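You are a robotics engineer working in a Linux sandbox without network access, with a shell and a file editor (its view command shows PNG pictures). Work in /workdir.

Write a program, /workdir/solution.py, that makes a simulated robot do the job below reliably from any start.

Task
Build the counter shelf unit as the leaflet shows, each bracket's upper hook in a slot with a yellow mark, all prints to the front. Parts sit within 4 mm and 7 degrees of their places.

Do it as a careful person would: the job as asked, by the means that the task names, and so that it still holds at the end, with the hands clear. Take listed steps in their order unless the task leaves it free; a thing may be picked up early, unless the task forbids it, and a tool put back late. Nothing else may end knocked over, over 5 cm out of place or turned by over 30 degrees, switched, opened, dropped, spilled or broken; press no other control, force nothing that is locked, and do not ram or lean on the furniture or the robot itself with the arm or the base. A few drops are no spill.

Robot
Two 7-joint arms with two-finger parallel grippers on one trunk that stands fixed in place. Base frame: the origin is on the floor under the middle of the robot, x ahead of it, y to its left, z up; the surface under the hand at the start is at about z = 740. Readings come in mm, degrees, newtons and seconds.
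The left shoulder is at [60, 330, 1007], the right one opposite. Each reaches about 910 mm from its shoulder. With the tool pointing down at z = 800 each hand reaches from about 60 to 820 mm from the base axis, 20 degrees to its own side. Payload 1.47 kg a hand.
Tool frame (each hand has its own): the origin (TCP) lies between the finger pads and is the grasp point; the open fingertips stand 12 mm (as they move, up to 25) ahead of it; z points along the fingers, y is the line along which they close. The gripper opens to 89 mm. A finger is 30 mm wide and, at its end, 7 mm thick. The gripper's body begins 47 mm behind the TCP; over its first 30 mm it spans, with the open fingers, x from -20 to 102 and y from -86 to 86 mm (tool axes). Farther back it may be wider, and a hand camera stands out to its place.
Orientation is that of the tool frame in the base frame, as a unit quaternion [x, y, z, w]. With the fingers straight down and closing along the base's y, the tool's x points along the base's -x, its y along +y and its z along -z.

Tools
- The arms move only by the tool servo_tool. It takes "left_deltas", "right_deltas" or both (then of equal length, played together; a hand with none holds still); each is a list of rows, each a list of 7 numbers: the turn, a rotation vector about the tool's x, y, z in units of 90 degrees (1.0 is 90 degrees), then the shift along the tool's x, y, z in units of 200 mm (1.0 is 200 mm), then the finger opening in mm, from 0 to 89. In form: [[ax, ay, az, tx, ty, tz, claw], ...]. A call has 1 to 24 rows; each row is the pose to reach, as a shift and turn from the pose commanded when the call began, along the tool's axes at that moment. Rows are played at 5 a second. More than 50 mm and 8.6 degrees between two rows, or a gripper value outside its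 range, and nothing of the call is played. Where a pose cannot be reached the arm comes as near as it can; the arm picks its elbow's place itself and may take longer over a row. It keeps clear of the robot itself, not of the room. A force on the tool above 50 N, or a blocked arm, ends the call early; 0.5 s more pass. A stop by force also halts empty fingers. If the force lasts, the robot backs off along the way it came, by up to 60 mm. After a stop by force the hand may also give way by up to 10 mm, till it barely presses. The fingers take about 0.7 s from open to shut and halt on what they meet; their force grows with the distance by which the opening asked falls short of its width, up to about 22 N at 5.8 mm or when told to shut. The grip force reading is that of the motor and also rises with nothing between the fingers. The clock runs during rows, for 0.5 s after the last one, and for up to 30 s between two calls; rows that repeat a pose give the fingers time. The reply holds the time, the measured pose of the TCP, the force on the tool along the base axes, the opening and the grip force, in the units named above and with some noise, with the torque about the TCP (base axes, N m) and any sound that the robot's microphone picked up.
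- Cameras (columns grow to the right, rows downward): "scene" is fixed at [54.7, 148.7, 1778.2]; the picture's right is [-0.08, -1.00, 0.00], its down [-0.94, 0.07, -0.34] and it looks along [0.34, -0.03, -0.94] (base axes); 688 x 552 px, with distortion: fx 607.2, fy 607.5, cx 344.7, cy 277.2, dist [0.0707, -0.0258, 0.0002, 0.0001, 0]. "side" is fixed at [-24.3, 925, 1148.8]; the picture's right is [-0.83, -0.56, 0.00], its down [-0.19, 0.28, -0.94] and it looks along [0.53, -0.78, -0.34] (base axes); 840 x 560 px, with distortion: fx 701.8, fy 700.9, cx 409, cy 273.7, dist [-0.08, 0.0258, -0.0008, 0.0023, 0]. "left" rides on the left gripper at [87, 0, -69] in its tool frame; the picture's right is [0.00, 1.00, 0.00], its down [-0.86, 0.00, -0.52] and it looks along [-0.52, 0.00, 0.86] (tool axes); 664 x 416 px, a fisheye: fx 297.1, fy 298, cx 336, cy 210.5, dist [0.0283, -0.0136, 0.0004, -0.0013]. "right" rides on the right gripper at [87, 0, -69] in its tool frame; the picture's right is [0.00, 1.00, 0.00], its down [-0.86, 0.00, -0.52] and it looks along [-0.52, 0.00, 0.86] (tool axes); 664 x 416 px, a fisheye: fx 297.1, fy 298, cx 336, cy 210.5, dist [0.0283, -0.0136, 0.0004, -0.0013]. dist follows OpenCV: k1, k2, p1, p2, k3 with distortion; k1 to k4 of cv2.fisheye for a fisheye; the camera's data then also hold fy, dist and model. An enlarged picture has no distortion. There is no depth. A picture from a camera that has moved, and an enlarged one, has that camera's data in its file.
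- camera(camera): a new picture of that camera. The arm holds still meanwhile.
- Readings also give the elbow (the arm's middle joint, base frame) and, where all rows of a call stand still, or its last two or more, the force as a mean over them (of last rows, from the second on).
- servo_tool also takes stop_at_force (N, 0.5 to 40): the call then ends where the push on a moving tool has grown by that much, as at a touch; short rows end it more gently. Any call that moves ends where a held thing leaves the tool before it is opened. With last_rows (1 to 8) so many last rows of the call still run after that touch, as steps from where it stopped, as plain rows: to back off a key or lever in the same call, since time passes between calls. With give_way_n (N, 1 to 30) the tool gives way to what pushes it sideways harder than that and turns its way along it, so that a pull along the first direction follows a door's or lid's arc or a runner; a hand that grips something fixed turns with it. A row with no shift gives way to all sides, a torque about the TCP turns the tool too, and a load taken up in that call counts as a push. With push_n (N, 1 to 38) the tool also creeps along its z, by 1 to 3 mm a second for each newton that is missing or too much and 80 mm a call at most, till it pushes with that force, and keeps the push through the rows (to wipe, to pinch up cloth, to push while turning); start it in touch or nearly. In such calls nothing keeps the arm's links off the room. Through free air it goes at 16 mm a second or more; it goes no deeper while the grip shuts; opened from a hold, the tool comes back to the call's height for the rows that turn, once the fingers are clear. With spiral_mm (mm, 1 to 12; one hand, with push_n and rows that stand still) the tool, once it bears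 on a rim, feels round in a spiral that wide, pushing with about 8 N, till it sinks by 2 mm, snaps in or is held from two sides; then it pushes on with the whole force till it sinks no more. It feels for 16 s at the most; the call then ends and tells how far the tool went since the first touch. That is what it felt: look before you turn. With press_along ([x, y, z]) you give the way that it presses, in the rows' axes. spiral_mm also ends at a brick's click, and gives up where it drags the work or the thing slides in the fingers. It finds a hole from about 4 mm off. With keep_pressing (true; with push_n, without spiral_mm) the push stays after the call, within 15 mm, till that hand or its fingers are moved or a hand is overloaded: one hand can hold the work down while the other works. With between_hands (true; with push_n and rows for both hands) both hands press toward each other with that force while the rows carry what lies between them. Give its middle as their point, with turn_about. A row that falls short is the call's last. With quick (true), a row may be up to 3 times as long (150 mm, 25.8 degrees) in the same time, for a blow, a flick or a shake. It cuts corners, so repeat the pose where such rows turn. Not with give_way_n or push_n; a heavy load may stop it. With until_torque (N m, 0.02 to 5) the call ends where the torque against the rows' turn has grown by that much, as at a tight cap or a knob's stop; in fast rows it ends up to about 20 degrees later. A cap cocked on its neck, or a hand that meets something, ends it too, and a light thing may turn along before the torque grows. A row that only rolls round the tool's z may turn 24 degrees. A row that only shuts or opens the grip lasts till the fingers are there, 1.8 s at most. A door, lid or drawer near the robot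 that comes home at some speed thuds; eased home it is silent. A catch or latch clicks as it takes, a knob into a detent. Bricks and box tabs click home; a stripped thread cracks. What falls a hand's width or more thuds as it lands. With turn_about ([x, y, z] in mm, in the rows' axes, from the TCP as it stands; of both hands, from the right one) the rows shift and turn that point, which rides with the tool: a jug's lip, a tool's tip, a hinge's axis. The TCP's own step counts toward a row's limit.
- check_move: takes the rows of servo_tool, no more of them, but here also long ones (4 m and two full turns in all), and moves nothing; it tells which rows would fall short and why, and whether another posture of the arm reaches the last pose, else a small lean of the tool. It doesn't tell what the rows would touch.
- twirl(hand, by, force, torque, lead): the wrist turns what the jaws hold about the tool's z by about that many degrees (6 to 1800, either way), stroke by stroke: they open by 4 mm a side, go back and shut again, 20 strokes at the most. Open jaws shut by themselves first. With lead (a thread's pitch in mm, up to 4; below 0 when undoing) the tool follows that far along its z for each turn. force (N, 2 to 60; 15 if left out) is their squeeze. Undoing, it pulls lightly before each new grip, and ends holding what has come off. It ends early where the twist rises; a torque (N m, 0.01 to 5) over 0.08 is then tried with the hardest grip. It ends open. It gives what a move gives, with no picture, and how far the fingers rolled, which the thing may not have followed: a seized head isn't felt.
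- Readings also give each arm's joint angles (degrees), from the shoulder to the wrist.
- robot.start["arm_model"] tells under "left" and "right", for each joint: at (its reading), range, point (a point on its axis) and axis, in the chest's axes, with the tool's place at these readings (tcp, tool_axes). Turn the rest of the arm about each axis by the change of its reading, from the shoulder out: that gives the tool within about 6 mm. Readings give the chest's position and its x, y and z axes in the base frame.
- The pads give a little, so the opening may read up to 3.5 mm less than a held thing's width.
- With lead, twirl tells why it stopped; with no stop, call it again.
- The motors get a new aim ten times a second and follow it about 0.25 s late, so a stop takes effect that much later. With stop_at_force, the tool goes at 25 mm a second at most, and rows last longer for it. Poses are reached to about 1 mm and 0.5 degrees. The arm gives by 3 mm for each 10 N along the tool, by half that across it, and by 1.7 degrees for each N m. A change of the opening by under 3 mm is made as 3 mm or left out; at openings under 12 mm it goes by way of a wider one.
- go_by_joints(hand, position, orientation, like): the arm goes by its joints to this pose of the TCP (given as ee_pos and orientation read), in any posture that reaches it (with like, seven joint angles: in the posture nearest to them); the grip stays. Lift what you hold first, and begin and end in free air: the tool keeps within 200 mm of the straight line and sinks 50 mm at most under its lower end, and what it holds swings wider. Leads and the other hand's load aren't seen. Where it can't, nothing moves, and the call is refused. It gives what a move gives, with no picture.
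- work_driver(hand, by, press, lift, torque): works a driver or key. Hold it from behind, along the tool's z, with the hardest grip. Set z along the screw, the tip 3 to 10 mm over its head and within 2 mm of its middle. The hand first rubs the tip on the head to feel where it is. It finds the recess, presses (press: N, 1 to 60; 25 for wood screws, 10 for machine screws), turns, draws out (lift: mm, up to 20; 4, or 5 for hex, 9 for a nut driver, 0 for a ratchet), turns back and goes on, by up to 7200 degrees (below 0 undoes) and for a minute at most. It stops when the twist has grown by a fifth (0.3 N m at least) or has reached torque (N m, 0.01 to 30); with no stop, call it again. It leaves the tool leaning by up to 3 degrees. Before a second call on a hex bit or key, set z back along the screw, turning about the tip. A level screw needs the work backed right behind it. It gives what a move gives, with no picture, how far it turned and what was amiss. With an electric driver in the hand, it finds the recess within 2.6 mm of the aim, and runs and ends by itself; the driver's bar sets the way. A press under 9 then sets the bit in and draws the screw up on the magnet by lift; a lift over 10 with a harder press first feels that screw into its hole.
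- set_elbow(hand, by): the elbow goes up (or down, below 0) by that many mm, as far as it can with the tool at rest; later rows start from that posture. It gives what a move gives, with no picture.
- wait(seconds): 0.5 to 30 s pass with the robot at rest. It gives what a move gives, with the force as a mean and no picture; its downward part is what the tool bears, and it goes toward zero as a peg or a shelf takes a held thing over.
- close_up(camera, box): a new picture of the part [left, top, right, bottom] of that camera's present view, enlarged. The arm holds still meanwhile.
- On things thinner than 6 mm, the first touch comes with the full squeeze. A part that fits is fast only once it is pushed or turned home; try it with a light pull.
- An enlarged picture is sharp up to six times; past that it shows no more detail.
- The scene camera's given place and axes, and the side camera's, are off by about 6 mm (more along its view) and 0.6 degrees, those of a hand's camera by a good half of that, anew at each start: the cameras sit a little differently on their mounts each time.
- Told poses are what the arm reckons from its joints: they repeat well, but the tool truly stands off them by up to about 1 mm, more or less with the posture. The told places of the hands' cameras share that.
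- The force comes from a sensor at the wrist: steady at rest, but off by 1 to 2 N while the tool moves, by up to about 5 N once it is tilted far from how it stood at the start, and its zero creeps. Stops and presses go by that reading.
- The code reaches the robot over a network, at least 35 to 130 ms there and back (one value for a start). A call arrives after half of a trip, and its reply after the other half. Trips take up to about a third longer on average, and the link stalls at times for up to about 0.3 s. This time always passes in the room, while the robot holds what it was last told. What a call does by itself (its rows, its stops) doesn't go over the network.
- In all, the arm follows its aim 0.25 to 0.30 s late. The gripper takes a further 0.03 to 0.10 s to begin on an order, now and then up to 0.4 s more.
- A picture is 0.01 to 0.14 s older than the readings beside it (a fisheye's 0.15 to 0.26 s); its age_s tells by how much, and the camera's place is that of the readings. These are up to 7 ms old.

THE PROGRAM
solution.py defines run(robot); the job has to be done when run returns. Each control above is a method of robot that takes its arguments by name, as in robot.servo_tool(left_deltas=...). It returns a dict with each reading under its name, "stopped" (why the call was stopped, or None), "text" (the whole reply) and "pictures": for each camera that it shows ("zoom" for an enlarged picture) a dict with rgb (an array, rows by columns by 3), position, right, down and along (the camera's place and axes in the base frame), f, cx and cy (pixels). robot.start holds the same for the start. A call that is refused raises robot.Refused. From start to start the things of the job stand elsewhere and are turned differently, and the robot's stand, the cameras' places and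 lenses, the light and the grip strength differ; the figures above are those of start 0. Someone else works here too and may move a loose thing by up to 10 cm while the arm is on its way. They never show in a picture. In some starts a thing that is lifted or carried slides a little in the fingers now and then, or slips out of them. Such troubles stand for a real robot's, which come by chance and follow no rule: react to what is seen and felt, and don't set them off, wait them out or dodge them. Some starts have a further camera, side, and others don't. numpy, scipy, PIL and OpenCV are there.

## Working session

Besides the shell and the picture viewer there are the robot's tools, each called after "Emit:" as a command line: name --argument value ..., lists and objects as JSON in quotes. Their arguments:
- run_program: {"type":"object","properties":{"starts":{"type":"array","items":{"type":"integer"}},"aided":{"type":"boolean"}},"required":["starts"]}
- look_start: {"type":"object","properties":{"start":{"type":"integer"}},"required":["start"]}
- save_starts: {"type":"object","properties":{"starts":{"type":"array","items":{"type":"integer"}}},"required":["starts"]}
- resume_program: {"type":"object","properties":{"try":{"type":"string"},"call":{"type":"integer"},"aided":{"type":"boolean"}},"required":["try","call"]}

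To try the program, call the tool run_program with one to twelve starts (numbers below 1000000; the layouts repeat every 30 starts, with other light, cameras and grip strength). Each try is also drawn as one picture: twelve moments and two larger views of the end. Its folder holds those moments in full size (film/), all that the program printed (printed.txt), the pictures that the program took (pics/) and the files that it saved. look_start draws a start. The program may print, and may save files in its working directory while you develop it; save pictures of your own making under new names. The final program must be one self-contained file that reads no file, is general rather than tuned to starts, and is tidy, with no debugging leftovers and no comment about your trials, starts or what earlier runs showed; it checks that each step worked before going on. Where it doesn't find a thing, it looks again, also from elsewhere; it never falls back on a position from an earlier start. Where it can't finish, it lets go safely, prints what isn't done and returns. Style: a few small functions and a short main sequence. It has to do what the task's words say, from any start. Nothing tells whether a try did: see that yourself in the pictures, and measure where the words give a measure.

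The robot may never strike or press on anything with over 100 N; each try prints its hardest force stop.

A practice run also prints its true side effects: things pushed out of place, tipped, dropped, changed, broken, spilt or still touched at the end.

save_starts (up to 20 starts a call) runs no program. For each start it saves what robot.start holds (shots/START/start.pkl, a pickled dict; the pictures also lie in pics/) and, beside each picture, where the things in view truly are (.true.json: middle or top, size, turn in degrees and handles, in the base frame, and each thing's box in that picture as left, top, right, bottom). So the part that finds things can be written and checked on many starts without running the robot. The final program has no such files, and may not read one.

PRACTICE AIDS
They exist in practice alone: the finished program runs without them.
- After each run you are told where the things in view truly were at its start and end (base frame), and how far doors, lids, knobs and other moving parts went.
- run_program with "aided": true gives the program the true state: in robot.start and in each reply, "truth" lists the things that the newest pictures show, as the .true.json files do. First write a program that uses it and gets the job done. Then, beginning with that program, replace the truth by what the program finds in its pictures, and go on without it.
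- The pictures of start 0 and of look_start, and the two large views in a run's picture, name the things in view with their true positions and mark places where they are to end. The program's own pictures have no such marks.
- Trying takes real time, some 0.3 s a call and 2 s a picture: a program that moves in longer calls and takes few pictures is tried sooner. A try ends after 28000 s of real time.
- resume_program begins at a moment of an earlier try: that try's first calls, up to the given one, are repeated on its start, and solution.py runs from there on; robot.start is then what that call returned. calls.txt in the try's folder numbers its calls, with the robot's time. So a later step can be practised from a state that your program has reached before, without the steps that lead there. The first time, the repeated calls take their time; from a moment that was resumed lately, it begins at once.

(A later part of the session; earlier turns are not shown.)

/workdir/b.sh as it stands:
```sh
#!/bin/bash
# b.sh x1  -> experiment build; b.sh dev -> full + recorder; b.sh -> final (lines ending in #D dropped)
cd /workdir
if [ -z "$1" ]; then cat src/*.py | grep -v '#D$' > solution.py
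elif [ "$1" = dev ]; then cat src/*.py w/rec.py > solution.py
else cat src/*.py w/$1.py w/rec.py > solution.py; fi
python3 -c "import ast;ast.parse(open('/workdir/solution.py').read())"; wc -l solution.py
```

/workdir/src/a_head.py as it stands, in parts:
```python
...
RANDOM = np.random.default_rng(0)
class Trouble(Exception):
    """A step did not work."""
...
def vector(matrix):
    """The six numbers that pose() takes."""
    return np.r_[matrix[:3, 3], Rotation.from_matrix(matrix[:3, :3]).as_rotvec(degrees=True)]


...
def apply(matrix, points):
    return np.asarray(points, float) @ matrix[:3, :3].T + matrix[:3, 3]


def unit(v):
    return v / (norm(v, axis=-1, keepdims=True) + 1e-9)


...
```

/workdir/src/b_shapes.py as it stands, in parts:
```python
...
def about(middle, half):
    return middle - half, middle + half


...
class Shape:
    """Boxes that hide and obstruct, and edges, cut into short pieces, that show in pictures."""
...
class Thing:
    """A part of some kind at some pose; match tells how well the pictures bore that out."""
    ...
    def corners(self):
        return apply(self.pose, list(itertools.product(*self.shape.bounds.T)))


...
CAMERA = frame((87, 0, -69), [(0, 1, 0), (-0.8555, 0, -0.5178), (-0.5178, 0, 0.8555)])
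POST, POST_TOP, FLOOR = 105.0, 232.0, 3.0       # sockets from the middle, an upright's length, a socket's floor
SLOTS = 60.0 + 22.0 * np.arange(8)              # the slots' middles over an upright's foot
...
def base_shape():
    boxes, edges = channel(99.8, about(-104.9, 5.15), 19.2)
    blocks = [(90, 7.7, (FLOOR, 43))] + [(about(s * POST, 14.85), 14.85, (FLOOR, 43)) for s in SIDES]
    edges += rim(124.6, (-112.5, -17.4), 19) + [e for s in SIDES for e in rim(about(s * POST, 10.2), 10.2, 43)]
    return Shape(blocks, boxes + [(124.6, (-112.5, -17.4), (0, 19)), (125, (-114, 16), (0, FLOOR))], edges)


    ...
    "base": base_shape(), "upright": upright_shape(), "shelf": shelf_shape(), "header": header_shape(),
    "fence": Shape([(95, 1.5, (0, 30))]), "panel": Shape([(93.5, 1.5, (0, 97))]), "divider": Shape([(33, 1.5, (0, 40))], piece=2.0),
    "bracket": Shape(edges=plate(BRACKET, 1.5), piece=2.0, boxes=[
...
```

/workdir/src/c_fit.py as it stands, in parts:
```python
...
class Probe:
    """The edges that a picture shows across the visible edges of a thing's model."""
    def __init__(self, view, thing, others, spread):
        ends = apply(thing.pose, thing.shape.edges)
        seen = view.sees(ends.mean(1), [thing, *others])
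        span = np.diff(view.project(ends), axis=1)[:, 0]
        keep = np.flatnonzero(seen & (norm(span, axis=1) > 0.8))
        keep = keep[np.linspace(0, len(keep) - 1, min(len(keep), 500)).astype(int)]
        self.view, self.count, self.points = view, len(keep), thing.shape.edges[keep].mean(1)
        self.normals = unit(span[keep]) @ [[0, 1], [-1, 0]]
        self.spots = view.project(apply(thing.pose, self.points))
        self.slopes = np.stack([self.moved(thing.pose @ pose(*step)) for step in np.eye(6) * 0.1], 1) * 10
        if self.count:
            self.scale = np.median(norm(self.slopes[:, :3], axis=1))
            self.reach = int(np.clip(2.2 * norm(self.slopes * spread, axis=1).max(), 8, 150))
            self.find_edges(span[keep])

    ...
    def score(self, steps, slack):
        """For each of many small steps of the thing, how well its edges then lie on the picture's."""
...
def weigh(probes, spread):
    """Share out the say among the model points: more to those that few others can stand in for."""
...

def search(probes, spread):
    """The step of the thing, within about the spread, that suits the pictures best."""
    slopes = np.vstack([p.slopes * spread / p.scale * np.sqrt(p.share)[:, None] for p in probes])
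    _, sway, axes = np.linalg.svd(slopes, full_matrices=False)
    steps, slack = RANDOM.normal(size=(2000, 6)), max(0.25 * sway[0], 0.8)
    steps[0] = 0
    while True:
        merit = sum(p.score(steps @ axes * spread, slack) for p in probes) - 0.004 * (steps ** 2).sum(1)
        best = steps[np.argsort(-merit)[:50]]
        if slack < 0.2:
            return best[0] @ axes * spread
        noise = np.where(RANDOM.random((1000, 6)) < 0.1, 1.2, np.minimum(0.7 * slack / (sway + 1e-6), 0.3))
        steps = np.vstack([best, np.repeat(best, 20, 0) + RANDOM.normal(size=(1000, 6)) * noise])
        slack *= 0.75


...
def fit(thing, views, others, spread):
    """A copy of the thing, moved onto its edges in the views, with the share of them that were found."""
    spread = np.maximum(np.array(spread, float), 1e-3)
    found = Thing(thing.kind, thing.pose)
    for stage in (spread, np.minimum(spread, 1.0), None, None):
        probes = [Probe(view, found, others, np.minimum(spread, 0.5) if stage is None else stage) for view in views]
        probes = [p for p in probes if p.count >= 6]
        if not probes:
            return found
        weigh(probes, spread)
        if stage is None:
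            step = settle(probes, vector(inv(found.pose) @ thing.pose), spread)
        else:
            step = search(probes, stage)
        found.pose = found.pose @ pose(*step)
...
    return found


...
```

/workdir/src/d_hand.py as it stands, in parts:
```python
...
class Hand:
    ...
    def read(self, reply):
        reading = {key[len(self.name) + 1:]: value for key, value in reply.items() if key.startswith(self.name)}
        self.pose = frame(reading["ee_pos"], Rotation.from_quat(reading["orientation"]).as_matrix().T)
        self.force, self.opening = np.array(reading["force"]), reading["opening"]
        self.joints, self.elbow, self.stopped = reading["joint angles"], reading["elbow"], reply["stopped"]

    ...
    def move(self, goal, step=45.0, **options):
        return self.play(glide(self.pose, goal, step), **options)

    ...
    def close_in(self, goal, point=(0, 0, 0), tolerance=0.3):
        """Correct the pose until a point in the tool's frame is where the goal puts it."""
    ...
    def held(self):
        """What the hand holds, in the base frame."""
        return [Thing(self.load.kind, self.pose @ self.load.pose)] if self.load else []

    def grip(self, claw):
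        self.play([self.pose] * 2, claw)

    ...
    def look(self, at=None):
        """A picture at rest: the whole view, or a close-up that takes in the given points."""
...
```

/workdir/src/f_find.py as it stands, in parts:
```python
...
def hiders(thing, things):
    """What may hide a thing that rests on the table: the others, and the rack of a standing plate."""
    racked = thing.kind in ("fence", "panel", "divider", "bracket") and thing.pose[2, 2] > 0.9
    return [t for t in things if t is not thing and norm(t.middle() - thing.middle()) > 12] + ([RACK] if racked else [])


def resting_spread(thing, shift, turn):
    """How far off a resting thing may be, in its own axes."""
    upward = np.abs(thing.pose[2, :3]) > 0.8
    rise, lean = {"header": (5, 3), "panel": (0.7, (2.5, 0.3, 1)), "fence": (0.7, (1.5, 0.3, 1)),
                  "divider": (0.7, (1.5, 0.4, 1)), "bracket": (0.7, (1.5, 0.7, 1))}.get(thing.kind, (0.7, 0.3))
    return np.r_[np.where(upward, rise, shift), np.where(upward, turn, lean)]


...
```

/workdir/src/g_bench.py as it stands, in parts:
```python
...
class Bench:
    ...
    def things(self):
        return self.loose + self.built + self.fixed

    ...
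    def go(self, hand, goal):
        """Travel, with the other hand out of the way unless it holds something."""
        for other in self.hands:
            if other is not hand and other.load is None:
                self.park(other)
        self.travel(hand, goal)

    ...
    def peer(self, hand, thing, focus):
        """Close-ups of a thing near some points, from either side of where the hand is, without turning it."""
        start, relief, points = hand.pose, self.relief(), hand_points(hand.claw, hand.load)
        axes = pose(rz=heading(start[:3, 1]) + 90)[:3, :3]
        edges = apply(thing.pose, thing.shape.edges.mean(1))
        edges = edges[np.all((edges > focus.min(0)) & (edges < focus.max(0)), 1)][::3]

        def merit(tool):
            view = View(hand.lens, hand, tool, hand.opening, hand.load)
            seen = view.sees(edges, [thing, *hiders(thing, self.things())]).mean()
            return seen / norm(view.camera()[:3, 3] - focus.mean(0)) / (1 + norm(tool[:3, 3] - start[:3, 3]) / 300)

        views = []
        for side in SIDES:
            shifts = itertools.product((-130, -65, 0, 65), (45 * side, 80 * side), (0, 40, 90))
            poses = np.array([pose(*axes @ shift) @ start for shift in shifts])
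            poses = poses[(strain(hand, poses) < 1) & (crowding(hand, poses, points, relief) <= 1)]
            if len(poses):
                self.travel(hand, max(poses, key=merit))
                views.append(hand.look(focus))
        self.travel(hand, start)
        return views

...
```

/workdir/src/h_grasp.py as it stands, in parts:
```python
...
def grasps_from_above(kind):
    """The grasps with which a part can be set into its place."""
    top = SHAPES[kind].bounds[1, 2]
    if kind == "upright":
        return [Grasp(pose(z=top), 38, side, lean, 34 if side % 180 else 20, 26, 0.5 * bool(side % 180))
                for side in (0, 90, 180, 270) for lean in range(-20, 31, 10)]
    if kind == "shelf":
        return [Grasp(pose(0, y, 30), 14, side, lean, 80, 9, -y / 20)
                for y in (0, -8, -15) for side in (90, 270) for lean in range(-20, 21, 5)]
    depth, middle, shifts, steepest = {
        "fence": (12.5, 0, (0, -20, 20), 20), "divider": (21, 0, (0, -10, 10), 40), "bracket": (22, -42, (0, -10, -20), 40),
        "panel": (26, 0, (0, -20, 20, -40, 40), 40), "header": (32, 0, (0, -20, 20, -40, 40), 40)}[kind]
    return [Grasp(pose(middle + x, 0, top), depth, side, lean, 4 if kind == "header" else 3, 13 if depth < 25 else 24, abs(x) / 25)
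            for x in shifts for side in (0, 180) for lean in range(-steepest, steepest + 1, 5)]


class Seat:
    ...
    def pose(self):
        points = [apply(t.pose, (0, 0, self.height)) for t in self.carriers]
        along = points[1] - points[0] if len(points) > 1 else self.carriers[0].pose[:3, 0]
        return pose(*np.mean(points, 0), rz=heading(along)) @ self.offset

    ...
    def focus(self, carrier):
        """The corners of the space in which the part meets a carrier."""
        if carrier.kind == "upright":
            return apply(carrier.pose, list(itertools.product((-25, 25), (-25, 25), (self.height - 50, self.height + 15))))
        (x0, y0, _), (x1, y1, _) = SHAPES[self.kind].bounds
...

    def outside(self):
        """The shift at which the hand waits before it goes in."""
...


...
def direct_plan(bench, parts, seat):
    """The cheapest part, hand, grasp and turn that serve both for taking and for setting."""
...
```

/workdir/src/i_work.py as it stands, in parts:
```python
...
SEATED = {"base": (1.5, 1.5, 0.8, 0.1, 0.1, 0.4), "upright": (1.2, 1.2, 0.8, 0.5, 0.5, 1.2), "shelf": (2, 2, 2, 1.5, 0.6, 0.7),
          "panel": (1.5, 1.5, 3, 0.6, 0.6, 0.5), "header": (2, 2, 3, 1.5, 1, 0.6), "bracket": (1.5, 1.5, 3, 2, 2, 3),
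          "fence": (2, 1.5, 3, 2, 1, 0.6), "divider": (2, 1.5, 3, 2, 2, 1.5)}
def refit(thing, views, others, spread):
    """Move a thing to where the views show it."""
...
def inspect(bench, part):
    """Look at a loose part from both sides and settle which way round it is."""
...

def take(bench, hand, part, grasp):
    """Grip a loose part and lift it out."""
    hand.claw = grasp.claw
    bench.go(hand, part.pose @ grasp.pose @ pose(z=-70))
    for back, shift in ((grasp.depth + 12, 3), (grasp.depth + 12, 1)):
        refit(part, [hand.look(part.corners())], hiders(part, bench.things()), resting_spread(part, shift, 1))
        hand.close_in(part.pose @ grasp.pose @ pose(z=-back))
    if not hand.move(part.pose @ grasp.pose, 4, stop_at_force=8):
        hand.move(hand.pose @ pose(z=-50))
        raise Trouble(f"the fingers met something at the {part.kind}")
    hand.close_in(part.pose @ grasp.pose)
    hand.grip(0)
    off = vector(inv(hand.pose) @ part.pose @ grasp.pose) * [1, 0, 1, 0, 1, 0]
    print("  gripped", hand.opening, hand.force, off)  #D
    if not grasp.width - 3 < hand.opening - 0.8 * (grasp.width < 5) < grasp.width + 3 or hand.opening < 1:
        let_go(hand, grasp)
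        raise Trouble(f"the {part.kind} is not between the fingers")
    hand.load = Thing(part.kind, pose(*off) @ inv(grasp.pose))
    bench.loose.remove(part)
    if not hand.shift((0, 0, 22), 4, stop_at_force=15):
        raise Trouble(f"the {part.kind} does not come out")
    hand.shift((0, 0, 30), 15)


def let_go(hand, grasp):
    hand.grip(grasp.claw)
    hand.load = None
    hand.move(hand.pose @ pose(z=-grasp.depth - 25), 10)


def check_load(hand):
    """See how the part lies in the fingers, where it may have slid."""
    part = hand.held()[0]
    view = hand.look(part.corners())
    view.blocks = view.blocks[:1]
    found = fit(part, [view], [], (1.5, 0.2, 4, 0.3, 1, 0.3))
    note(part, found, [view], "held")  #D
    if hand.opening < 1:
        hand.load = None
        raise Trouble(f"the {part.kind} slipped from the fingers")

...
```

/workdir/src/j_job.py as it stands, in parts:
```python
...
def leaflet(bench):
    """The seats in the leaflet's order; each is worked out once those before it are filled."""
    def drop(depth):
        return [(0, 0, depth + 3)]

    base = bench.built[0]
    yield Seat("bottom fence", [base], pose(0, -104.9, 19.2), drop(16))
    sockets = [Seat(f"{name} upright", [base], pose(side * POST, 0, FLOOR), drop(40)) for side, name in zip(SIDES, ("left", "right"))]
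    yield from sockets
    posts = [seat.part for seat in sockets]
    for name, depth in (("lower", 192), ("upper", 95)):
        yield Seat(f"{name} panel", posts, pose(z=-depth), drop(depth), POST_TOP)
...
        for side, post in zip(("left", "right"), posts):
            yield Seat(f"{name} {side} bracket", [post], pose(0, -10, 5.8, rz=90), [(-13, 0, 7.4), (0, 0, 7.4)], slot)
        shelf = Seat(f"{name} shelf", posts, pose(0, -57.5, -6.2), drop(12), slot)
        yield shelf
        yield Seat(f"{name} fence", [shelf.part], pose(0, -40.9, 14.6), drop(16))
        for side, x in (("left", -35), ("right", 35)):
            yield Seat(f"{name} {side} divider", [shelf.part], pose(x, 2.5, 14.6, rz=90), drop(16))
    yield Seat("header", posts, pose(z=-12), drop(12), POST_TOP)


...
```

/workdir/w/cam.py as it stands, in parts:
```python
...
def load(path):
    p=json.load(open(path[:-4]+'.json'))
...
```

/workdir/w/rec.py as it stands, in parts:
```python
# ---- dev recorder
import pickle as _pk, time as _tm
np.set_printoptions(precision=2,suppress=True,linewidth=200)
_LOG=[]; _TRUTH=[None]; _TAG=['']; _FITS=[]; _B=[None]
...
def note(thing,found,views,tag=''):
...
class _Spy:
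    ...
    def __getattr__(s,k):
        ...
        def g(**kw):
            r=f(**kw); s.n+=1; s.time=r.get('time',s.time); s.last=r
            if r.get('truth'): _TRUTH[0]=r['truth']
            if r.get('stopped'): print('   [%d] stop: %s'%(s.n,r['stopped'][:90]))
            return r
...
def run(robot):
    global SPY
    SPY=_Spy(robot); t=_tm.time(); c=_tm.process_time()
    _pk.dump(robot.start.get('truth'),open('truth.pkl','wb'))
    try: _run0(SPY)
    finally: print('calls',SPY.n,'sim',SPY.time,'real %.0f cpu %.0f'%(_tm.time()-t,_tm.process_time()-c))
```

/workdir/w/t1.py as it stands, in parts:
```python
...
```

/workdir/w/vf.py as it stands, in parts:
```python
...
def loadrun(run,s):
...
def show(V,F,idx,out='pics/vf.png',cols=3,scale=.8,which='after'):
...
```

```bash
cd /workdir; cat > w/t2.py <<'EOF'
__name__='x'
exec(open('/workdir/w/vf.py').read())
for s,k,sp in ((19,0,None),(12,2,None)):
    V,F=loadrun(18,s); f=F[k]
    t0=Thing(f['kind'],f['after']); o=hiders(t0,[Thing(*x) for x in f['things']]); vs=[V[i] for i in f['views']]
    sp=resting_spread(t0,3,1)
    for dx in(-4,0,4):
        t=Thing(t0.kind,t0.pose@pose(dx))
        P=[Probe(v,t,o,sp) for v in vs]; weigh(P,sp)
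        st=np.zeros((33,6)); st[:,0]=np.linspace(-8,8,33)-dx
        print(dx,(100*sum(p.score(st,.4) for p in P)).astype(int))
        print(search(P,sp)+[dx,0,0,0,0,0],vector(inv(t0.pose)@fit(t,vs,o,sp).pose))
    show(V,F,[k],'pics/vf%d.png'%s,2,1)
EOF
python3 w/t2.py
```

```text
-4 [51 51 51 51 51 51 50 51 51 50 50 50 51 55 56 54 54 53 50 50 50 50 50 50 51 51 50 50 50 50 50 50 50]
[-1.1  -0.13  0.06 -0.17 -0.04  0.01] [-1.3  -0.   -0.   -0.02  0.   -0.  ]
0 [52 52 52 52 52 52 51 51 52 51 51 50 51 56 56 54 55 54 50 50 51 51 51 51 51 51 52 52 52 52 51 51 52]
[ 0.15 -0.48  0.01 -0.81  0.02 -0.02] [-1.13 -0.01 -0.   -0.03 -0.    0.01]
4 [48 48 48 48 48 48 48 48 48 47 47 48 49 54 55 52 53 52 49 48 48 49 49 49 49 50 50 50 50 50 50 50 51]
[-1.2   0.99  0.01  1.86  0.01  0.05] [-0.07 -0.12 -0.   -0.22 -0.    0.01]
-4 [50 50 52 53 52 51 51 53 55 54 52 50 50 51 52 51 51 49 49 50 51 51 53 53 53 54 56 54 51 50 50 50 49]
[-4.06  0.34  0.16  0.6   0.53 -0.07] [-4.1   0.02 -0.02  0.03 -0.   -0.01]
0 [53 53 53 53 53 54 54 54 55 54 54 53 54 57 58 58 57 55 55 54 54 52 54 58 58 54 54 53 50 51 51 51 50]
[ 4.01  0.55 -0.23  1.08  0.1   0.04] [-0.64  0.06  0.    0.11  0.   -0.  ]
4 [55 55 54 54 55 55 55 55 55 54 54 54 54 55 55 55 54 54 53 56 57 57 59 60 61 58 59 57 56 56 54 54 53]
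[ 3.41 -0.05 -0.17 -0.13 -0.04 -0.01] [ 3.82  0.03 -0.03  0.06 -0.   -0.01]
```

View /workdir/pics/vf19.png

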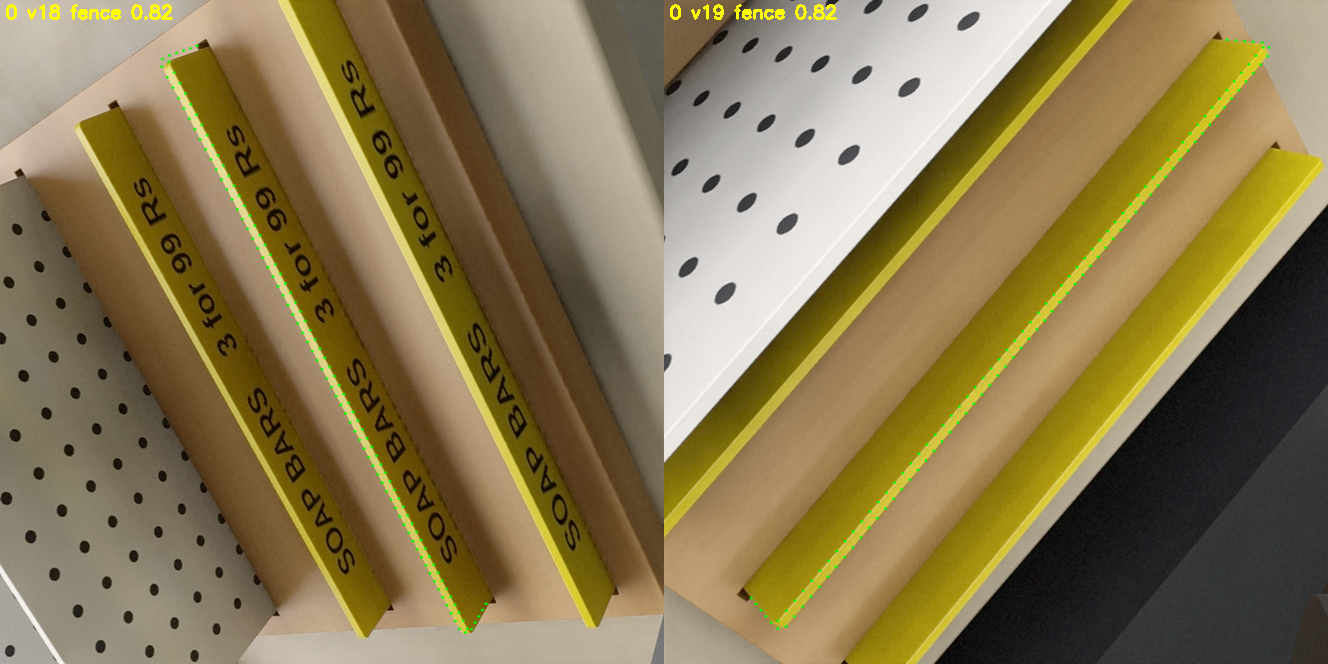

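```bash
cd /workdir; python3 - <<'EOF'
def sub(f,a,b):
    s=open(f).read(); assert a in s,(f,a); open(f,'w').write(s.replace(a,b))
f='src/c_fit.py'
sub(f,'''def search(probes, spread):
    """The step of the thing, within about the spread, that suits the pictures best."""''','''def search(probes, prior, spread):
    """The step of the thing, within about the spread of the prior step, that suits the pictures best."""''')
sub(f,'''    steps, slack = RANDOM.normal(size=(2000, 6)), max(0.25 * sway[0], 0.8)
    steps[0] = 0
''','''    expected = axes @ (prior / spread)
    steps, slack = RANDOM.normal(size=(2000, 6)) + expected, max(0.25 * sway[0], 0.8)
    steps[:100] = 0
''')
sub(f,'- 0.004 * (steps ** 2).sum(1)','- 0.004 * ((steps - expected) ** 2).sum(1)')
s=open(f).read(); a=s.index('    for stage in (spread'); b=s.index('    found.match =')
s=s[:a]+'''    for method, reach in ((search, spread), (search, spread), (settle, spread.clip(0, 0.5)), (settle, spread.clip(0, 0.5))):
        probes = [p for p in (Probe(view, found, others, reach) for view in views) if p.count >= 6]
        if not probes:
            return found
        weigh(probes, spread)
        step = method(probes, vector(inv(found.pose) @ thing.pose), spread)
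        found.pose = found.pose @ pose(*step)
'''+s[b:]
open(f,'w').write(s)
sub('src/b_shapes.py','Shape([(95, 1.5, (0, 30))])','Shape([(94.5, 1.5, (0, 30))])')
sub('src/b_shapes.py','105.0, 232.0, 3.0 ','105.0, 232.0, 8.0 ')
sub('src/b_shapes.py','[(90, 7.7, (FLOOR, 43))] + [(about(s * POST, 14.85), 14.85, (FLOOR, 43))','[(90, 7.7, (3, 43))] + [(about(s * POST, 14.85), 14.85, (3, 43))')
sub('src/b_shapes.py','(125, (-114, 16), (0, FLOOR))','(125, (-114, 16), (0, 3))')
sub('src/j_job.py','pose(0, -104.9, 19.2), drop(16)','pose(0, -104.9, 23), drop(12)')
sub('src/j_job.py','drop(40)','drop(35)')
sub('src/j_job.py','(("lower", 192), ("upper", 95))','(("lower", 197), ("upper", 100))')
sub('src/j_job.py','14.6), drop(16)','18.4), drop(12)')
sub('src/j_job.py','14.6, rz=90), drop(16)','18.4, rz=90), drop(12)')
sub('src/h_grasp.py','"fence": (12.5,','"fence": (15,')
EOF
python3 w/t1.py 18 12 > pics/p1.txt & python3 w/t1.py 18 19 > pics/p2.txt; wait; cat pics/p1.txt pics/p2.txt | grep fen; grep -h "stopped\|stop" runs/018_start2/calls.txt runs/018_start12/calls.txt | cut -c1-600 | tail -3; tail -3 runs/018_start12/calls.txt | cut -c1-400; ls runs/018_start12
```

```text
12 0  fen 2 m0.80 [ 3.1 -0.1 -0.  -0.3  0.   0. ] sd [3.  0.5 0.  0.9 0.  0. ]
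12 1  fen 1 m0.85 [ 1.1 -0.   0.  -0.   0.1 -0. ] sd [1.4 0.3 0.5 0.6 0.2 0. ]
12 2  fen 1 m0.82 [-0.2  0.2 -0.4  0.4 -0.1  0. ] sd [2.4 0.3 0.5 0.6 0.3 0. ]
12 4 h fen 1 m0.71 [ 0.1 -0.  -0.7  0.  -0.4  0. ] sd [0.8 0.1 2.4 0.3 0.5 0.1]
19 0  fen 2 m0.78 [-0.6 -0.2  0.  -0.4  0.   0. ] sd [0.3 0.5 0.  0.9 0.  0. ]
19 1  fen 1 m0.83 [-0.1 -0.1  0.  -0.2  0.1 -0. ] sd [0.6 0.3 0.5 0.6 0.2 0. ]
19 2  fen 1 m0.79 [ 0.4  0.1 -0.4  0.3 -0.1  0. ] sd [2.  0.3 0.5 0.5 0.3 0. ]
19 4 h fen 1 m0.71 [ 0.   0.  -0.1 -0.  -0.3  0. ] sd [0.8 0.1 2.4 0.3 0.6 0.1]
19 5  fen 2 m0.70 [ 0.4  0.3 -0.   0.4  0.  -0.1] sd [0.1 0.6 0.8 1.9 0.1 0. ]
122 244.6 s servo_tool
123 245.4 s servo_tool
124 248.1 s servo_tool
calls.txt
film
film.png
fits.pkl
pics
printed.txt
solution.py
state_bottom_fence.pkl
truth.pkl
views.pkl
```

```bash
cd /workdir; sed -n '/^def weigh/,/^def calibrate/p' src/c_fit.py; cat src/j_job.py; cat > w/t2.py <<'EOF'
__name__='x'
exec(open('/workdir/w/vf.py').read())
V,F=loadrun(18,12); f=F[0]
t0=Thing(f['kind'],f['after']@pose(3.3)); o=hiders(t0,[Thing(*x) for x in f['things']]); vs=[V[i] for i in f['views']]
sp=resting_spread(t0,3,1)
for dx in(-8,-6,-4,-2,0,2,4,6,8):
    r=fit(Thing(t0.kind,t0.pose@pose(dx)),vs,o,sp); print(dx,vector(inv(t0.pose)@r.pose),'%.2f'%r.match)
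EOF
python3 w/t2.py
```

```text
def weigh(probes, spread):
    """Share out the say among the model points: more to those that few others can stand in for."""
    slopes = np.vstack([p.slopes / p.scale for p in probes]) * spread
    leverage = (slopes @ inv(slopes.T @ slopes + 2 * np.eye(6)) * slopes).sum(1)
    shares = np.minimum(leverage, 0.2) + 2 / len(leverage)
    for p, share in zip(probes, np.split(shares / shares.sum(), np.cumsum([p.count for p in probes]))):
        p.share = share


def search(probes, prior, spread):
    """The step of the thing, within about the spread of the prior step, that suits the pictures best."""
    slopes = np.vstack([p.slopes * spread / p.scale * np.sqrt(p.share)[:, None] for p in probes])
    _, sway, axes = np.linalg.svd(slopes, full_matrices=False)
    expected = axes @ (prior / spread)
    steps, slack = RANDOM.normal(size=(2000, 6)) + expected, max(0.25 * sway[0], 0.8)
    steps[:100] = 0
    while True:
        merit = sum(p.score(steps @ axes * spread, slack) for p in probes) - 0.004 * ((steps - expected) ** 2).sum(1)
        best = steps[np.argsort(-merit)[:50]]
        if slack < 0.2:
            return best[0] @ axes * spread
        noise = np.where(RANDOM.random((1000, 6)) < 0.1, 1.2, np.minimum(0.7 * slack / (sway + 1e-6), 0.3))
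        steps = np.vstack([best, np.repeat(best, 20, 0) + RANDOM.normal(size=(1000, 6)) * noise])
        slack *= 0.75


def settle(probes, prior, spread):
    """Least squares on the nearest edges; prior is the step that leads back to the expected state."""
    step = np.zeros(len(spread))
    for slack in (0.6, 0.5, 0.4, 0.3, 0.3, 0.3):
        matrix, right = np.diag(spread ** -2.0), prior / spread ** 2
        for p in probes:
            offset, weight = p.nearest(p.slopes @ step, slack)
            weight = 0.15 * weight / (0.5 + 0.4 * p.scale) ** 2
            matrix, right = matrix + (p.slopes.T * weight) @ p.slopes, right + p.slopes.T @ (weight * offset)
        step = np.linalg.solve(matrix, right)
    return step


def fit(thing, views, others, spread):
    """A copy of the thing, moved onto its edges in the views, with the share of them that were found."""
    spread = np.maximum(np.array(spread, float), 1e-3)
    found = Thing(thing.kind, thing.pose)
    for method, reach in ((search, spread), (search, spread), (settle, spread.clip(0, 0.5)), (settle, spread.clip(0, 0.5))):
        probes = [p for p in (Probe(view, found, others, reach) for view in views) if p.count >= 6]
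        if not probes:
            return found
        weigh(probes, spread)
        step = method(probes, vector(inv(found.pose) @ thing.pose), spread)
        found.pose = found.pose @ pose(*step)
    found.match = float(sum(p.nearest(p.slopes @ step, 0.4)[1] @ p.share for p in probes))
    return found


def calibrate(hand, base, views, others):

# ---------------------------------------------------------------- the job

def marked_slots(posts):
    marked = SLOTS[np.maximum(*[post.marks for post in posts]) > 0.8]
    if len(marked) != 2:
        raise Trouble("the two yellow marks are not to be seen")
    return marked


def leaflet(bench):
    """The seats in the leaflet's order; each is worked out once those before it are filled."""
    def drop(depth):
        return [(0, 0, depth + 3)]

    base = bench.built[0]
    yield Seat("bottom fence", [base], pose(0, -104.9, 23), drop(12))
    sockets = [Seat(f"{name} upright", [base], pose(side * POST, 0, FLOOR), drop(35)) for side, name in zip(SIDES, ("left", "right"))]
    yield from sockets
    posts = [seat.part for seat in sockets]
    for name, depth in (("lower", 197), ("upper", 100)):
        yield Seat(f"{name} panel", posts, pose(z=-depth), drop(depth), POST_TOP)
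    for name, slot in zip(("lower", "upper"), marked_slots(posts)):
        for side, post in zip(("left", "right"), posts):
            yield Seat(f"{name} {side} bracket", [post], pose(0, -10, 5.8, rz=90), [(-13, 0, 7.4), (0, 0, 7.4)], slot)
        shelf = Seat(f"{name} shelf", posts, pose(0, -57.5, -6.2), drop(12), slot)
        yield shelf
        yield Seat(f"{name} fence", [shelf.part], pose(0, -40.9, 18.4), drop(12))
        for side, x in (("left", -35), ("right", 35)):
            yield Seat(f"{name} {side} divider", [shelf.part], pose(x, 2.5, 18.4, rz=90), drop(12))
    yield Seat("header", posts, pose(z=-12), drop(12), POST_TOP)


def run(robot):
    bench = Bench(robot)
    begin(bench)  #D
    take_stock(bench)
    for seat in leaflet(bench):
        mark(bench, seat)  #D
        fill(bench, seat)
    for hand in bench.hands:
        bench.park(hand)
-8 [-8.62 -0.03  0.   -0.05 -0.   -0.  ] 0.69
-6 [-6.76 -0.02  0.   -0.04 -0.   -0.  ] 0.69
-4 [-4.24 -0.03  0.   -0.05 -0.    0.  ] 0.70
-2 [-0.13 -0.02 -0.   -0.05  0.01  0.01] 0.83
0 [-0.06 -0.04 -0.   -0.07  0.    0.01] 0.83
2 [ 0.02 -0.05 -0.   -0.09  0.    0.01] 0.83
4 [ 0.09 -0.06 -0.   -0.11  0.    0.01] 0.83
6 [ 6.55 -0.03 -0.   -0.05  0.01  0.  ] 0.69
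8 [ 8.13 -0.03 -0.   -0.05  0.01  0.  ] 0.67
```

```bash
cd /workdir; python3 - <<'EOF'
def sub(f,a,b):
    s=open(f).read(); assert a in s,(f,a); open(f,'w').write(s.replace(a,b))
sub('src/c_fit.py','''        noise = np.where(RANDOM.random((1000, 6)) < 0.1, 1.2, np.minimum(0.7 * slack / (sway + 1e-6), 0.3))
''','''        dice = RANDOM.random((1000, 6))
        noise = np.where(dice < 0.08, 1.3, (dice < 0.4) * np.minimum(slack / (sway + 1e-6), 0.5))
''')
EOF
python3 w/t2.py; python3 w/t1.py 18 12,5 > pics/p1.txt & python3 w/t1.py 18 19 > pics/p2.txt; wait; cat pics/p1.txt pics/p2.txt | sed 's/\[.*\] sd/sd/' | paste - - 
```

```text
-8 [-8.63 -0.03  0.   -0.05 -0.   -0.  ] 0.69
-6 [-0.3   0.   -0.01 -0.    0.01  0.01] 0.82
-4 [-0.21 -0.01 -0.   -0.03  0.01  0.01] 0.82
-2 [-0.12 -0.03 -0.   -0.05  0.01  0.01] 0.83
0 [-0.05 -0.04 -0.   -0.07  0.    0.01] 0.83
2 [ 0.02 -0.05 -0.   -0.09  0.    0.01] 0.83
4 [ 0.09 -0.06 -0.   -0.1   0.    0.01] 0.83
6 [ 0.16 -0.06 -0.   -0.11 -0.    0.01] 0.82
8 [ 7.82 -0.02 -0.   -0.05  0.01  0.  ] 0.67
12 0  fen 2 m0.80 sd [3.1 0.5 0.  0.9 0.  0. ]	12 1  fen 1 m0.85 sd [1.3 0.3 0.5 0.6 0.2 0. ]
12 2  fen 1 m0.82 sd [2.3 0.3 0.5 0.6 0.3 0. ]	12 3  bas 2 m0.68 sd [0.  0.  0.1 0.1 0.  0. ]
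12 4 h fen 1 m0.71 sd [0.8 0.1 2.5 0.3 0.5 0.1]	5 0  fen 2 m0.78 sd [0.2 0.7 0.  1.4 0.1 0. ]
5 1  fen 2 m0.77 sd [0.2 0.4 0.  0.8 0.1 0. ]	5 2  fen 1 m0.86 sd [1.7 0.6 0.6 1.1 0.2 0. ]
5 3  fen 1 m0.84 sd [2.  0.3 0.6 0.6 0.2 0. ]	5 4  bas 2 m0.69 sd [0.  0.  0.  0.1 0.  0. ]
5 5 h fen 1 m0.65 sd [1.  0.1 2.6 0.2 0.9 0.1]	5 6  fen 2 m0.69 sd [0.  0.6 0.  1.2 0.1 0. ]
5 7  upr 2 m0.68 sd [0.1 0.1 0.4 0.1 0.  0.3]	5 8  upr 1 m0.68 sd [1.2 0.1 0.4 0.  0.3 0.3]
5 9  upr 1 m0.70 sd [0.6 0.1 0.4 0.  0.2 0.4]	5 10  bas 2 m0.73 sd [0.1 0.1 0.3 0.  0.1 0.1]
5 11 h upr 1 m0.59 sd [0.9 0.2 0.7 0.1 0.3 0.3]	19 0  fen 2 m0.77 sd [2.5 0.5 0.  0.9 0.  0. ]
19 1  fen 1 m0.83 sd [1.  0.3 0.5 0.6 0.2 0. ]	19 2  fen 1 m0.78 sd [2.  0.3 0.5 0.6 0.3 0. ]
19 3  bas 2 m0.70 sd [0.  0.  0.1 0.1 0.  0. ]	19 4 h fen 1 m0.71 sd [0.8 0.1 2.3 0.3 0.6 0.1]
19 5  fen 2 m0.70 sd [0.1 0.6 0.8 1.9 0.1 0. ]	19 6  upr 2 m0.66 sd [0.2 0.3 0.1 0.1 0.1 0.1]
19 7  upr 1 m0.70 sd [0.3 0.1 0.5 0.  0.1 0.2]	19 8  upr 1 m0.72 sd [0.4 0.1 0.5 0.  0.2 0.2]
19 9  bas 2 m0.70 sd [0.  0.2 0.1 0.1 0.1 0.1]	19 10 h upr 1 m0.66 sd [0.8 0.1 0.4 0.  0.3 0.2]
19 11  upr 2 m0.75 sd [0.  0.1 0.1 0.  0.  0.1]	19 12  upr 2 m0.69 sd [0.1 0.1 0.1 0.  0.  0.2]
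19 13  upr 1 m0.70 sd [1.5 0.1 0.5 0.  0.3 0.4]	19 14  upr 1 m0.68 sd [0.8 0.1 0.5 0.  0.2 0.5]
19 15  bas 2 m0.71 sd [0.1 0.1 0.3 0.  0.1 0.1]	19 16 h upr 1 m0.57 sd [0.9 0.2 0.5 0.1 0.4 0.3]
```

```bash
cd /workdir; sed -i 's/np.clip(2.2 \* norm/np.clip(2.8 * norm/' src/c_fit.py; python3 - <<'EOF'
s=open('src/i_work.py').read()
a=s.index('def take(')
s=s[:a]+'''def take(bench, hand, part, grasp):
    """Grip a loose part and lift it out."""
    hand.claw, others = grasp.claw, hiders(part, bench.things())
    bench.go(hand, part.pose @ grasp.pose @ pose(z=-70))
    refit(part, bench.peer(hand, part, part.corners()), others, resting_spread(part, 3, 1.5))
    hand.close_in(part.pose @ grasp.pose @ pose(z=-grasp.depth - 15))
    refit(Thing(part.kind, part.pose), [hand.look(part.corners())], others, resting_spread(part, 0.7, 0.5))
    if not hand.move(part.pose @ grasp.pose, 4, stop_at_force=8):
        let_go(hand, grasp)
        raise Trouble(f"the fingers met something at the {part.kind}")
    hand.close_in(part.pose @ grasp.pose)
    hand.grip(0)
    off = vector(inv(hand.pose) @ part.pose @ grasp.pose) * [1, 0, 1, 0, 1, 0]
    print("  gripped", hand.opening, hand.force, off)  #D
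    if abs(hand.opening - grasp.width) > min(3, grasp.width / 2):
        let_go(hand, grasp)
        raise Trouble(f"the {part.kind} is not between the fingers")
    hand.load = Thing(part.kind, pose(*off) @ inv(grasp.pose))
    if not (hand.shift((0, 0, 20), 4, stop_at_force=15) and hand.shift((0, 0, 30), 10)):
        let_go(hand, grasp)
        raise Trouble(f"the {part.kind} did not come along")
    bench.loose.remove(part)


def let_go(hand, grasp):
    hand.grip(grasp.claw)
    hand.load = None
    hand.move(hand.pose @ pose(z=-grasp.depth - 25), 10)


def check_load(hand):
    """See how the part lies in the fingers, where it may have slid."""
    part = hand.held()[0]
    view = hand.look(part.corners())
    view.blocks = view.blocks[:1]
    found = fit(part, [view], [], (1.0, 0.2, 4, 0.3, 1, 0.3))
    note(part, found, [view], "held")  #D
    if hand.opening < 1:
        hand.load = None
        raise Trouble(f"the {part.kind} slipped from the fingers")


def feel_in(hand, seat, turn):
    """Follow the seat's way in by touch; whether the part got home.  If not, it is drawn out again."""
    def tool(shift):
        return seat.tool(hand.load.pose, shift, turn)

    hand.close_in(tool(np.add(seat.way[0], 2 * unit(seat.outside() - seat.way[0]))), hand.load.pose[:3, 3], 0.2)
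    trail = [hand.pose]
    for shift in [*seat.way[1:], np.array([0, 0, -4.0])]:
        ahead = tool(shift)[:3, 3] - hand.pose[:3, 3]
        first = unit(ahead) * min(norm(ahead), 12)
        if hand.shift(first, 1.2, stop_at_force=4) and norm(ahead) > 12:
            hand.shift(ahead - first, 4 if norm(ahead) > 40 else 1.5, stop_at_force=7)
        reached = apply(inv(seat.pose()), (hand.pose @ hand.load.pose)[:3, 3])
        print("  felt", shift, "at", reached, hand.force)  #D
        if abs((reached - shift) @ unit(inv(seat.pose())[:3, :3] @ ahead)) > (8 if shift[2] < 0 else 2.5):
            for stop in trail[::-1]:
                hand.move(stop, 4, stop_at_force=15)
            return False
        trail.append(hand.pose)
    return True


def put(bench, hand, seat, grasp, turn):
    """Set what the hand holds into its seat."""
    bench.go(hand, seat.tool(hand.load.pose, seat.outside(), turn))
    for _ in range(3):
        for carrier in seat.carriers:
            refit(carrier, bench.peer(hand, carrier, seat.focus(carrier)), hiders(carrier, bench.things()), SEATED[carrier.kind])
        hand.close_in(seat.tool(hand.load.pose, seat.outside(), turn))
        check_load(hand)
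        if feel_in(hand, seat, turn):
            break
        hand.move(seat.tool(hand.load.pose, seat.outside(), turn), 10)
    else:
        raise Trouble(f"the {seat.name} does not go in")
    let_go(hand, grasp)
    return Thing(seat.kind, seat.pose() @ pose(rz=turn))


def verify(bench, hand, seat, part):
    refit(part, bench.peer(hand, part, part.corners()), hiders(part, bench.things()), SEATED[part.kind])
    print("  seated", vector(inv(seat.pose()) @ part.pose))  #D


def choose(bench, seat):
    """The part, hand, grasp and turn for a seat, with the part looked over."""
    while True:
        cost, *plan = direct_plan(bench, [t for t in bench.loose if t.kind == seat.kind], seat)
        if cost == np.inf:
            raise Trouble(f"no way to bring the {seat.name}")
        if plan[0].inspected or seat.kind in ("panel", "divider"):
            print(" plan", plan[1].name, round(cost, 1), vector(plan[2].pose), plan[3])  #D
            return plan
        inspect(bench, plan[0])


def fill(bench, seat):
    for attempt in range(3):
        try:
            part, hand, grasp, turn = choose(bench, seat)
            take(bench, hand, part, grasp)
            break
        except Trouble as trouble:
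            print(trouble)
    else:
        raise Trouble(f"the {seat.name} could not be taken")
    seat.part = put(bench, hand, seat, grasp, turn)
    seat.part.marks = part.marks
    bench.built.append(seat.part)
    verify(bench, hand, seat, seat.part)
'''
open('src/i_work.py','w').write(s)
def sub(f,a,b):
    s=open(f).read(); assert a in s,(f,a); open(f,'w').write(s.replace(a,b))
sub('src/g_bench.py','edges[np.all((edges > focus.min(0)) & (edges < focus.max(0)), 1)][::3]','edges[np.all((edges > focus.min(0) - 1) & (edges < focus.max(0) + 1), 1)][::3]')
sub('w/rec.py',"import pickle as _pk, time as _tm\n","import pickle as _pk, time as _tm, builtins as _bi, traceback as _tb\ndef print(*a,**k):\n    with open('log.txt','a') as f: _bi.print(*a,**k,file=f)\n")
sub('w/rec.py',"print('   [%d] stop: %s'%(s.n,r['stopped'][:90]))","print('   [%d] stop: %s'%(s.n,r['stopped'][:400]))")
sub('w/rec.py',"    finally: print(","    except Exception as e: print(_tb.format_exc()[-900:]); _bi.print('EXC',_TAG[0],repr(e)[:150])\n    finally: print(")
EOF
./b.sh dev
```

```text
1259 solution.py
```

Emit:
run_program --starts '[2,5,12,19]'

```text
start 2: the program ran to its end; ended at 429 s after 272 calls; force stops 0; side effects: none; picture: runs/019_start2/film.png
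truly, at the start (base frame, mm): shelf base middle [488.0, 205.0, 761.0], turned -92.0 degrees; slotted upright middle [622.0, 0.0, 856.0], turned 4.0 degrees; back panel middle [408.0, -47.0, 794.0], turned -88.0 degrees; slotted upright middle [602.0, 139.0, 856.0], turned -124.0 degrees; back panel middle [463.0, -45.0, 794.0], turned -88.0 degrees; shelf bracket middle [312.0, 299.0, 765.0], turned -94.0 degrees; shelf divider middle [327.0, 330.0, 764.0], turned -4.0 degrees; shelf bracket middle [307.0, 238.0, 765.0], turned -94.0 degrees; shelf divider middle [323.0, 268.0, 764.0], turned -4.0 degrees; metal shelf middle [296.0, 486.0, 757.0], turned -96.0 degrees; price fence middle [313.0, -50.0, 761.0], turned -88.0 degrees; shelf bracket middle [303.0, 176.0, 765.0], turned -94.0 degrees; shelf divider middle [318.0, 206.0, 764.0], turned -4.0 degrees; shelf bracket middle [299.0, 114.0, 765.0], turned -94.0 degrees; shelf divider middle [314.0, 144.0, 764.0], turned -4.0 degrees; metal shelf middle [427.0, 489.0, 757.0], turned -92.0 degrees
truly, at the end (base frame, mm): shelf base middle [488.0, 205.0, 761.0], turned -92.0 degrees; slotted upright middle [533.0, 99.0, 864.0], turned -92.0 degrees; back panel middle [408.0, -47.0, 794.0], turned -88.0 degrees; slotted upright middle [539.0, 309.0, 864.0], turned -92.0 degrees; back panel middle [463.0, -45.0, 794.0], turned -88.0 degrees; shelf bracket middle [312.0, 299.0, 765.0], turned -94.0 degrees; shelf divider middle [327.0, 330.0, 764.0], turned -4.0 degrees; shelf bracket middle [307.0, 238.0, 765.0], turned -94.0 degrees; shelf divider middle [323.0, 268.0, 764.0], turned -4.0 degrees; metal shelf middle [296.0, 486.0, 757.0], turned -96.0 degrees; price fence middle [431.0, 207.0, 778.0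], turned -92.0 degrees; shelf bracket middle [303.0, 176.0, 765.0], turned -94.0 degrees; shelf divider middle [318.0, 206.0, 764.0], turned -4.0 degrees; shelf bracket middle [299.0, 114.0, 765.0], turned -94.0 degrees; shelf divider middle [314.0, 144.0, 764.0], turned -4.0 degrees; metal shelf middle [427.0, 489.0, 757.0], turned -92.0 degrees
EXC lower panel Trouble('the lower panel could not be taken')

start 5: the program ran to its end; ended at 432 s after 265 calls; force stops 0; side effects: none; picture: runs/019_start5/film.png
truly, at the start (base frame, mm): shelf base middle [495.0, 172.0, 761.0], turned -88.0 degrees; slotted upright middle [620.0, 187.0, 856.0], turned 33.0 degrees; back panel middle [414.0, -91.0, 794.0], turned -94.0 degrees; slotted upright middle [605.0, 45.0, 856.0], turned -109.0 degrees; back panel middle [469.0, -95.0, 794.0], turned -94.0 degrees; shelf bracket middle [321.0, 252.0, 765.0], turned -85.0 degrees; shelf divider middle [331.0, 285.0, 764.0], turned 5.0 degrees; shelf bracket middle [327.0, 190.0, 765.0], turned -85.0 degrees; shelf divider middle [337.0, 223.0, 764.0], turned 5.0 degrees; metal shelf middle [308.0, 441.0, 757.0], turned -80.0 degrees; price fence middle [319.0, -83.0, 761.0], turned -94.0 degrees; shelf bracket middle [332.0, 129.0, 765.0], turned -85.0 degrees; shelf divider middle [343.0, 161.0, 764.0], turned 5.0 degrees; shelf bracket middle [338.0, 67.0, 765.0], turned -85.0 degrees; shelf divider middle [348.0, 99.0, 764.0], turned 5.0 degrees; metal shelf middle [466.0, 444.0, 757.0], turned -89.0 degrees
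truly, at the end (base frame, mm): shelf base middle [495.0, 172.0, 761.0], turned -88.0 degrees; slotted upright middle [540.0, 278.0, 864.0], turned -88.0 degrees; back panel middle [414.0, -91.0, 794.0], turned -94.0 degrees; slotted upright middle [546.0, 68.0, 864.0], turned -88.0 degrees; back panel middle [469.0, -95.0, 794.0], turned -94.0 degrees; shelf bracket middle [321.0, 252.0, 765.0], turned -85.0 degrees; shelf divider middle [331.0, 285.0, 764.0], turned 5.0 degrees; shelf bracket middle [327.0, 190.0, 765.0], turned -85.0 degrees; shelf divider middle [337.0, 223.0, 764.0], turned 5.0 degrees; metal shelf middle [308.0, 441.0, 757.0], turned -80.0 degrees; price fence middle [319.0, -83.0, 761.0], turned -94.0 degrees; shelf bracket middle [332.0, 129.0, 765.0], turned -85.0 degrees; shelf divider middle [343.0, 161.0, 764.0], turned 5.0 degrees; shelf bracket middle [338.0, 67.0, 765.0], turned -85.0 degrees; shelf divider middle [348.0, 99.0, 764.0], turned 5.0 degrees; metal shelf middle [466.0, 444.0, 757.0], turned -89.0 degrees
EXC lower panel Trouble('the lower panel could not be taken')

start 12: the program ran to its end; ended at 433 s after 267 calls; force stops 0; side effects: none; picture: runs/019_start12/film.png
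truly, at the start (base frame, mm): shelf base middle [497.0, 120.0, 761.0], turned -90.0 degrees; slotted upright middle [621.0, 96.0, 856.0], turned -64.0 degrees; back panel middle [409.0, -151.0, 794.0], turned -87.0 degrees; slotted upright middle [647.0, -87.0, 856.0], turned -7.0 degrees; back panel middle [464.0, -148.0, 794.0], turned -87.0 degrees; shelf bracket middle [331.0, 184.0, 765.0], turned -89.0 degrees; shelf divider middle [344.0, 216.0, 764.0], turned 1.0 degrees; shelf bracket middle [333.0, 122.0, 765.0], turned -89.0 degrees; shelf divider middle [345.0, 154.0, 764.0], turned 1.0 degrees; metal shelf middle [312.0, 371.0, 757.0], turned -93.0 degrees; price fence middle [314.0, -156.0, 761.0], turned -87.0 degrees; shelf bracket middle [334.0, 60.0, 765.0], turned -89.0 degrees; shelf divider middle [346.0, 92.0, 764.0], turned 1.0 degrees; shelf bracket middle [335.0, -2.0, 765.0], turned -89.0 degrees; shelf divider middle [348.0, 30.0, 764.0], turned 1.0 degrees; metal shelf middle [459.0, 400.0, 757.0], turned -98.0 degrees
truly, at the end (base frame, mm): shelf base middle [497.0, 120.0, 761.0], turned -90.0 degrees; slotted upright middle [544.0, 225.0, 864.0], turned -90.0 degrees; back panel middle [409.0, -151.0, 794.0], turned -87.0 degrees; slotted upright middle [546.0, 15.0, 864.0], turned -90.0 degrees; back panel middle [464.0, -148.0, 794.0], turned -87.0 degrees; shelf bracket middle [331.0, 184.0, 765.0], turned -89.0 degrees; shelf divider middle [344.0, 216.0, 764.0], turned 1.0 degrees; shelf bracket middle [333.0, 122.0, 765.0], turned -89.0 degrees; shelf divider middle [345.0, 154.0, 764.0], turned 1.0 degrees; metal shelf middle [312.0, 371.0, 757.0], turned -93.0 degrees; price fence middle [314.0, -156.0, 761.0], turned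 -87.0 degrees; shelf bracket middle [334.0, 60.0, 765.0], turned -89.0 degrees; shelf divider middle [346.0, 92.0, 764.0], turned 1.0 degrees; shelf bracket middle [335.0, -2.0, 765.0], turned -89.0 degrees; shelf divider middle [348.0, 30.0, 764.0], turned 1.0 degrees; metal shelf middle [459.0, 400.0, 757.0], turned -98.0 degrees
EXC lower panel Trouble('the lower panel could not be taken')

start 19: the program ran to its end; ended at 850 s after 539 calls; force stops 0; side effects: none; picture: runs/019_start19/film.png
truly, at the start (base frame, mm): shelf base middle [525.0, 108.0, 761.0], turned -82.0 degrees; slotted upright middle [622.0, -103.0, 856.0], turned 127.0 degrees; back panel middle [407.0, -153.0, 794.0], turned -88.0 degrees; slotted upright middle [642.0, 31.0, 856.0], turned -5.0 degrees; back panel middle [462.0, -151.0, 794.0], turned -88.0 degrees; shelf bracket middle [303.0, 221.0, 765.0], turned -91.0 degrees; shelf divider middle [316.0, 253.0, 764.0], turned -1.0 degrees; shelf bracket middle [301.0, 159.0, 765.0], turned -91.0 degrees; shelf divider middle [315.0, 191.0, 764.0], turned -1.0 degrees; metal shelf middle [304.0, 405.0, 757.0], turned -86.0 degrees; price fence middle [312.0, -156.0, 761.0], turned -88.0 degrees; shelf bracket middle [300.0, 97.0, 765.0], turned -91.0 degrees; shelf divider middle [313.0, 129.0, 764.0], turned -1.0 degrees; shelf bracket middle [298.0, 35.0, 765.0], turned -91.0 degrees; shelf divider middle [312.0, 67.0, 764.0], turned -1.0 degrees; metal shelf middle [464.0, 377.0, 757.0], turned -93.0 degrees
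truly, at the end (base frame, mm): shelf base middle [525.0, 108.0, 761.0], turned -82.0 degrees; slotted upright middle [586.0, 10.0, 864.0], turned -83.0 degrees; back panel middle [572.0, 114.0, 928.0], turned 98.0 degrees; slotted upright middle [559.0, 218.0, 864.0], turned -82.0 degrees; back panel middle [573.0, 114.0, 831.0], turned -82.0 degrees; shelf bracket middle [300.0, 218.0, 765.0], turned -91.0 degrees; shelf divider middle [313.0, 248.0, 764.0], turned -1.0 degrees; shelf bracket middle [300.0, 155.0, 765.0], turned -90.0 degrees; shelf divider middle [312.0, 186.0, 764.0], turned -1.0 degrees; metal shelf middle [304.0, 405.0, 757.0], turned -86.0 degrees; price fence middle [312.0, -156.0, 761.0], turned -88.0 degrees; shelf bracket middle [299.0, 93.0, 765.0], turned -90.0 degrees; shelf divider middle [312.0, 124.0, 764.0], turned -1.0 degrees; shelf bracket middle [298.0, 31.0, 765.0], turned -90.0 degrees; shelf divider middle [311.0, 62.0, 764.0], turned -1.0 degrees; metal shelf middle [464.0, 377.0, 757.0], turned -93.0 degrees
EXC lower left bracket Trouble('the lower left bracket could not be taken')
```

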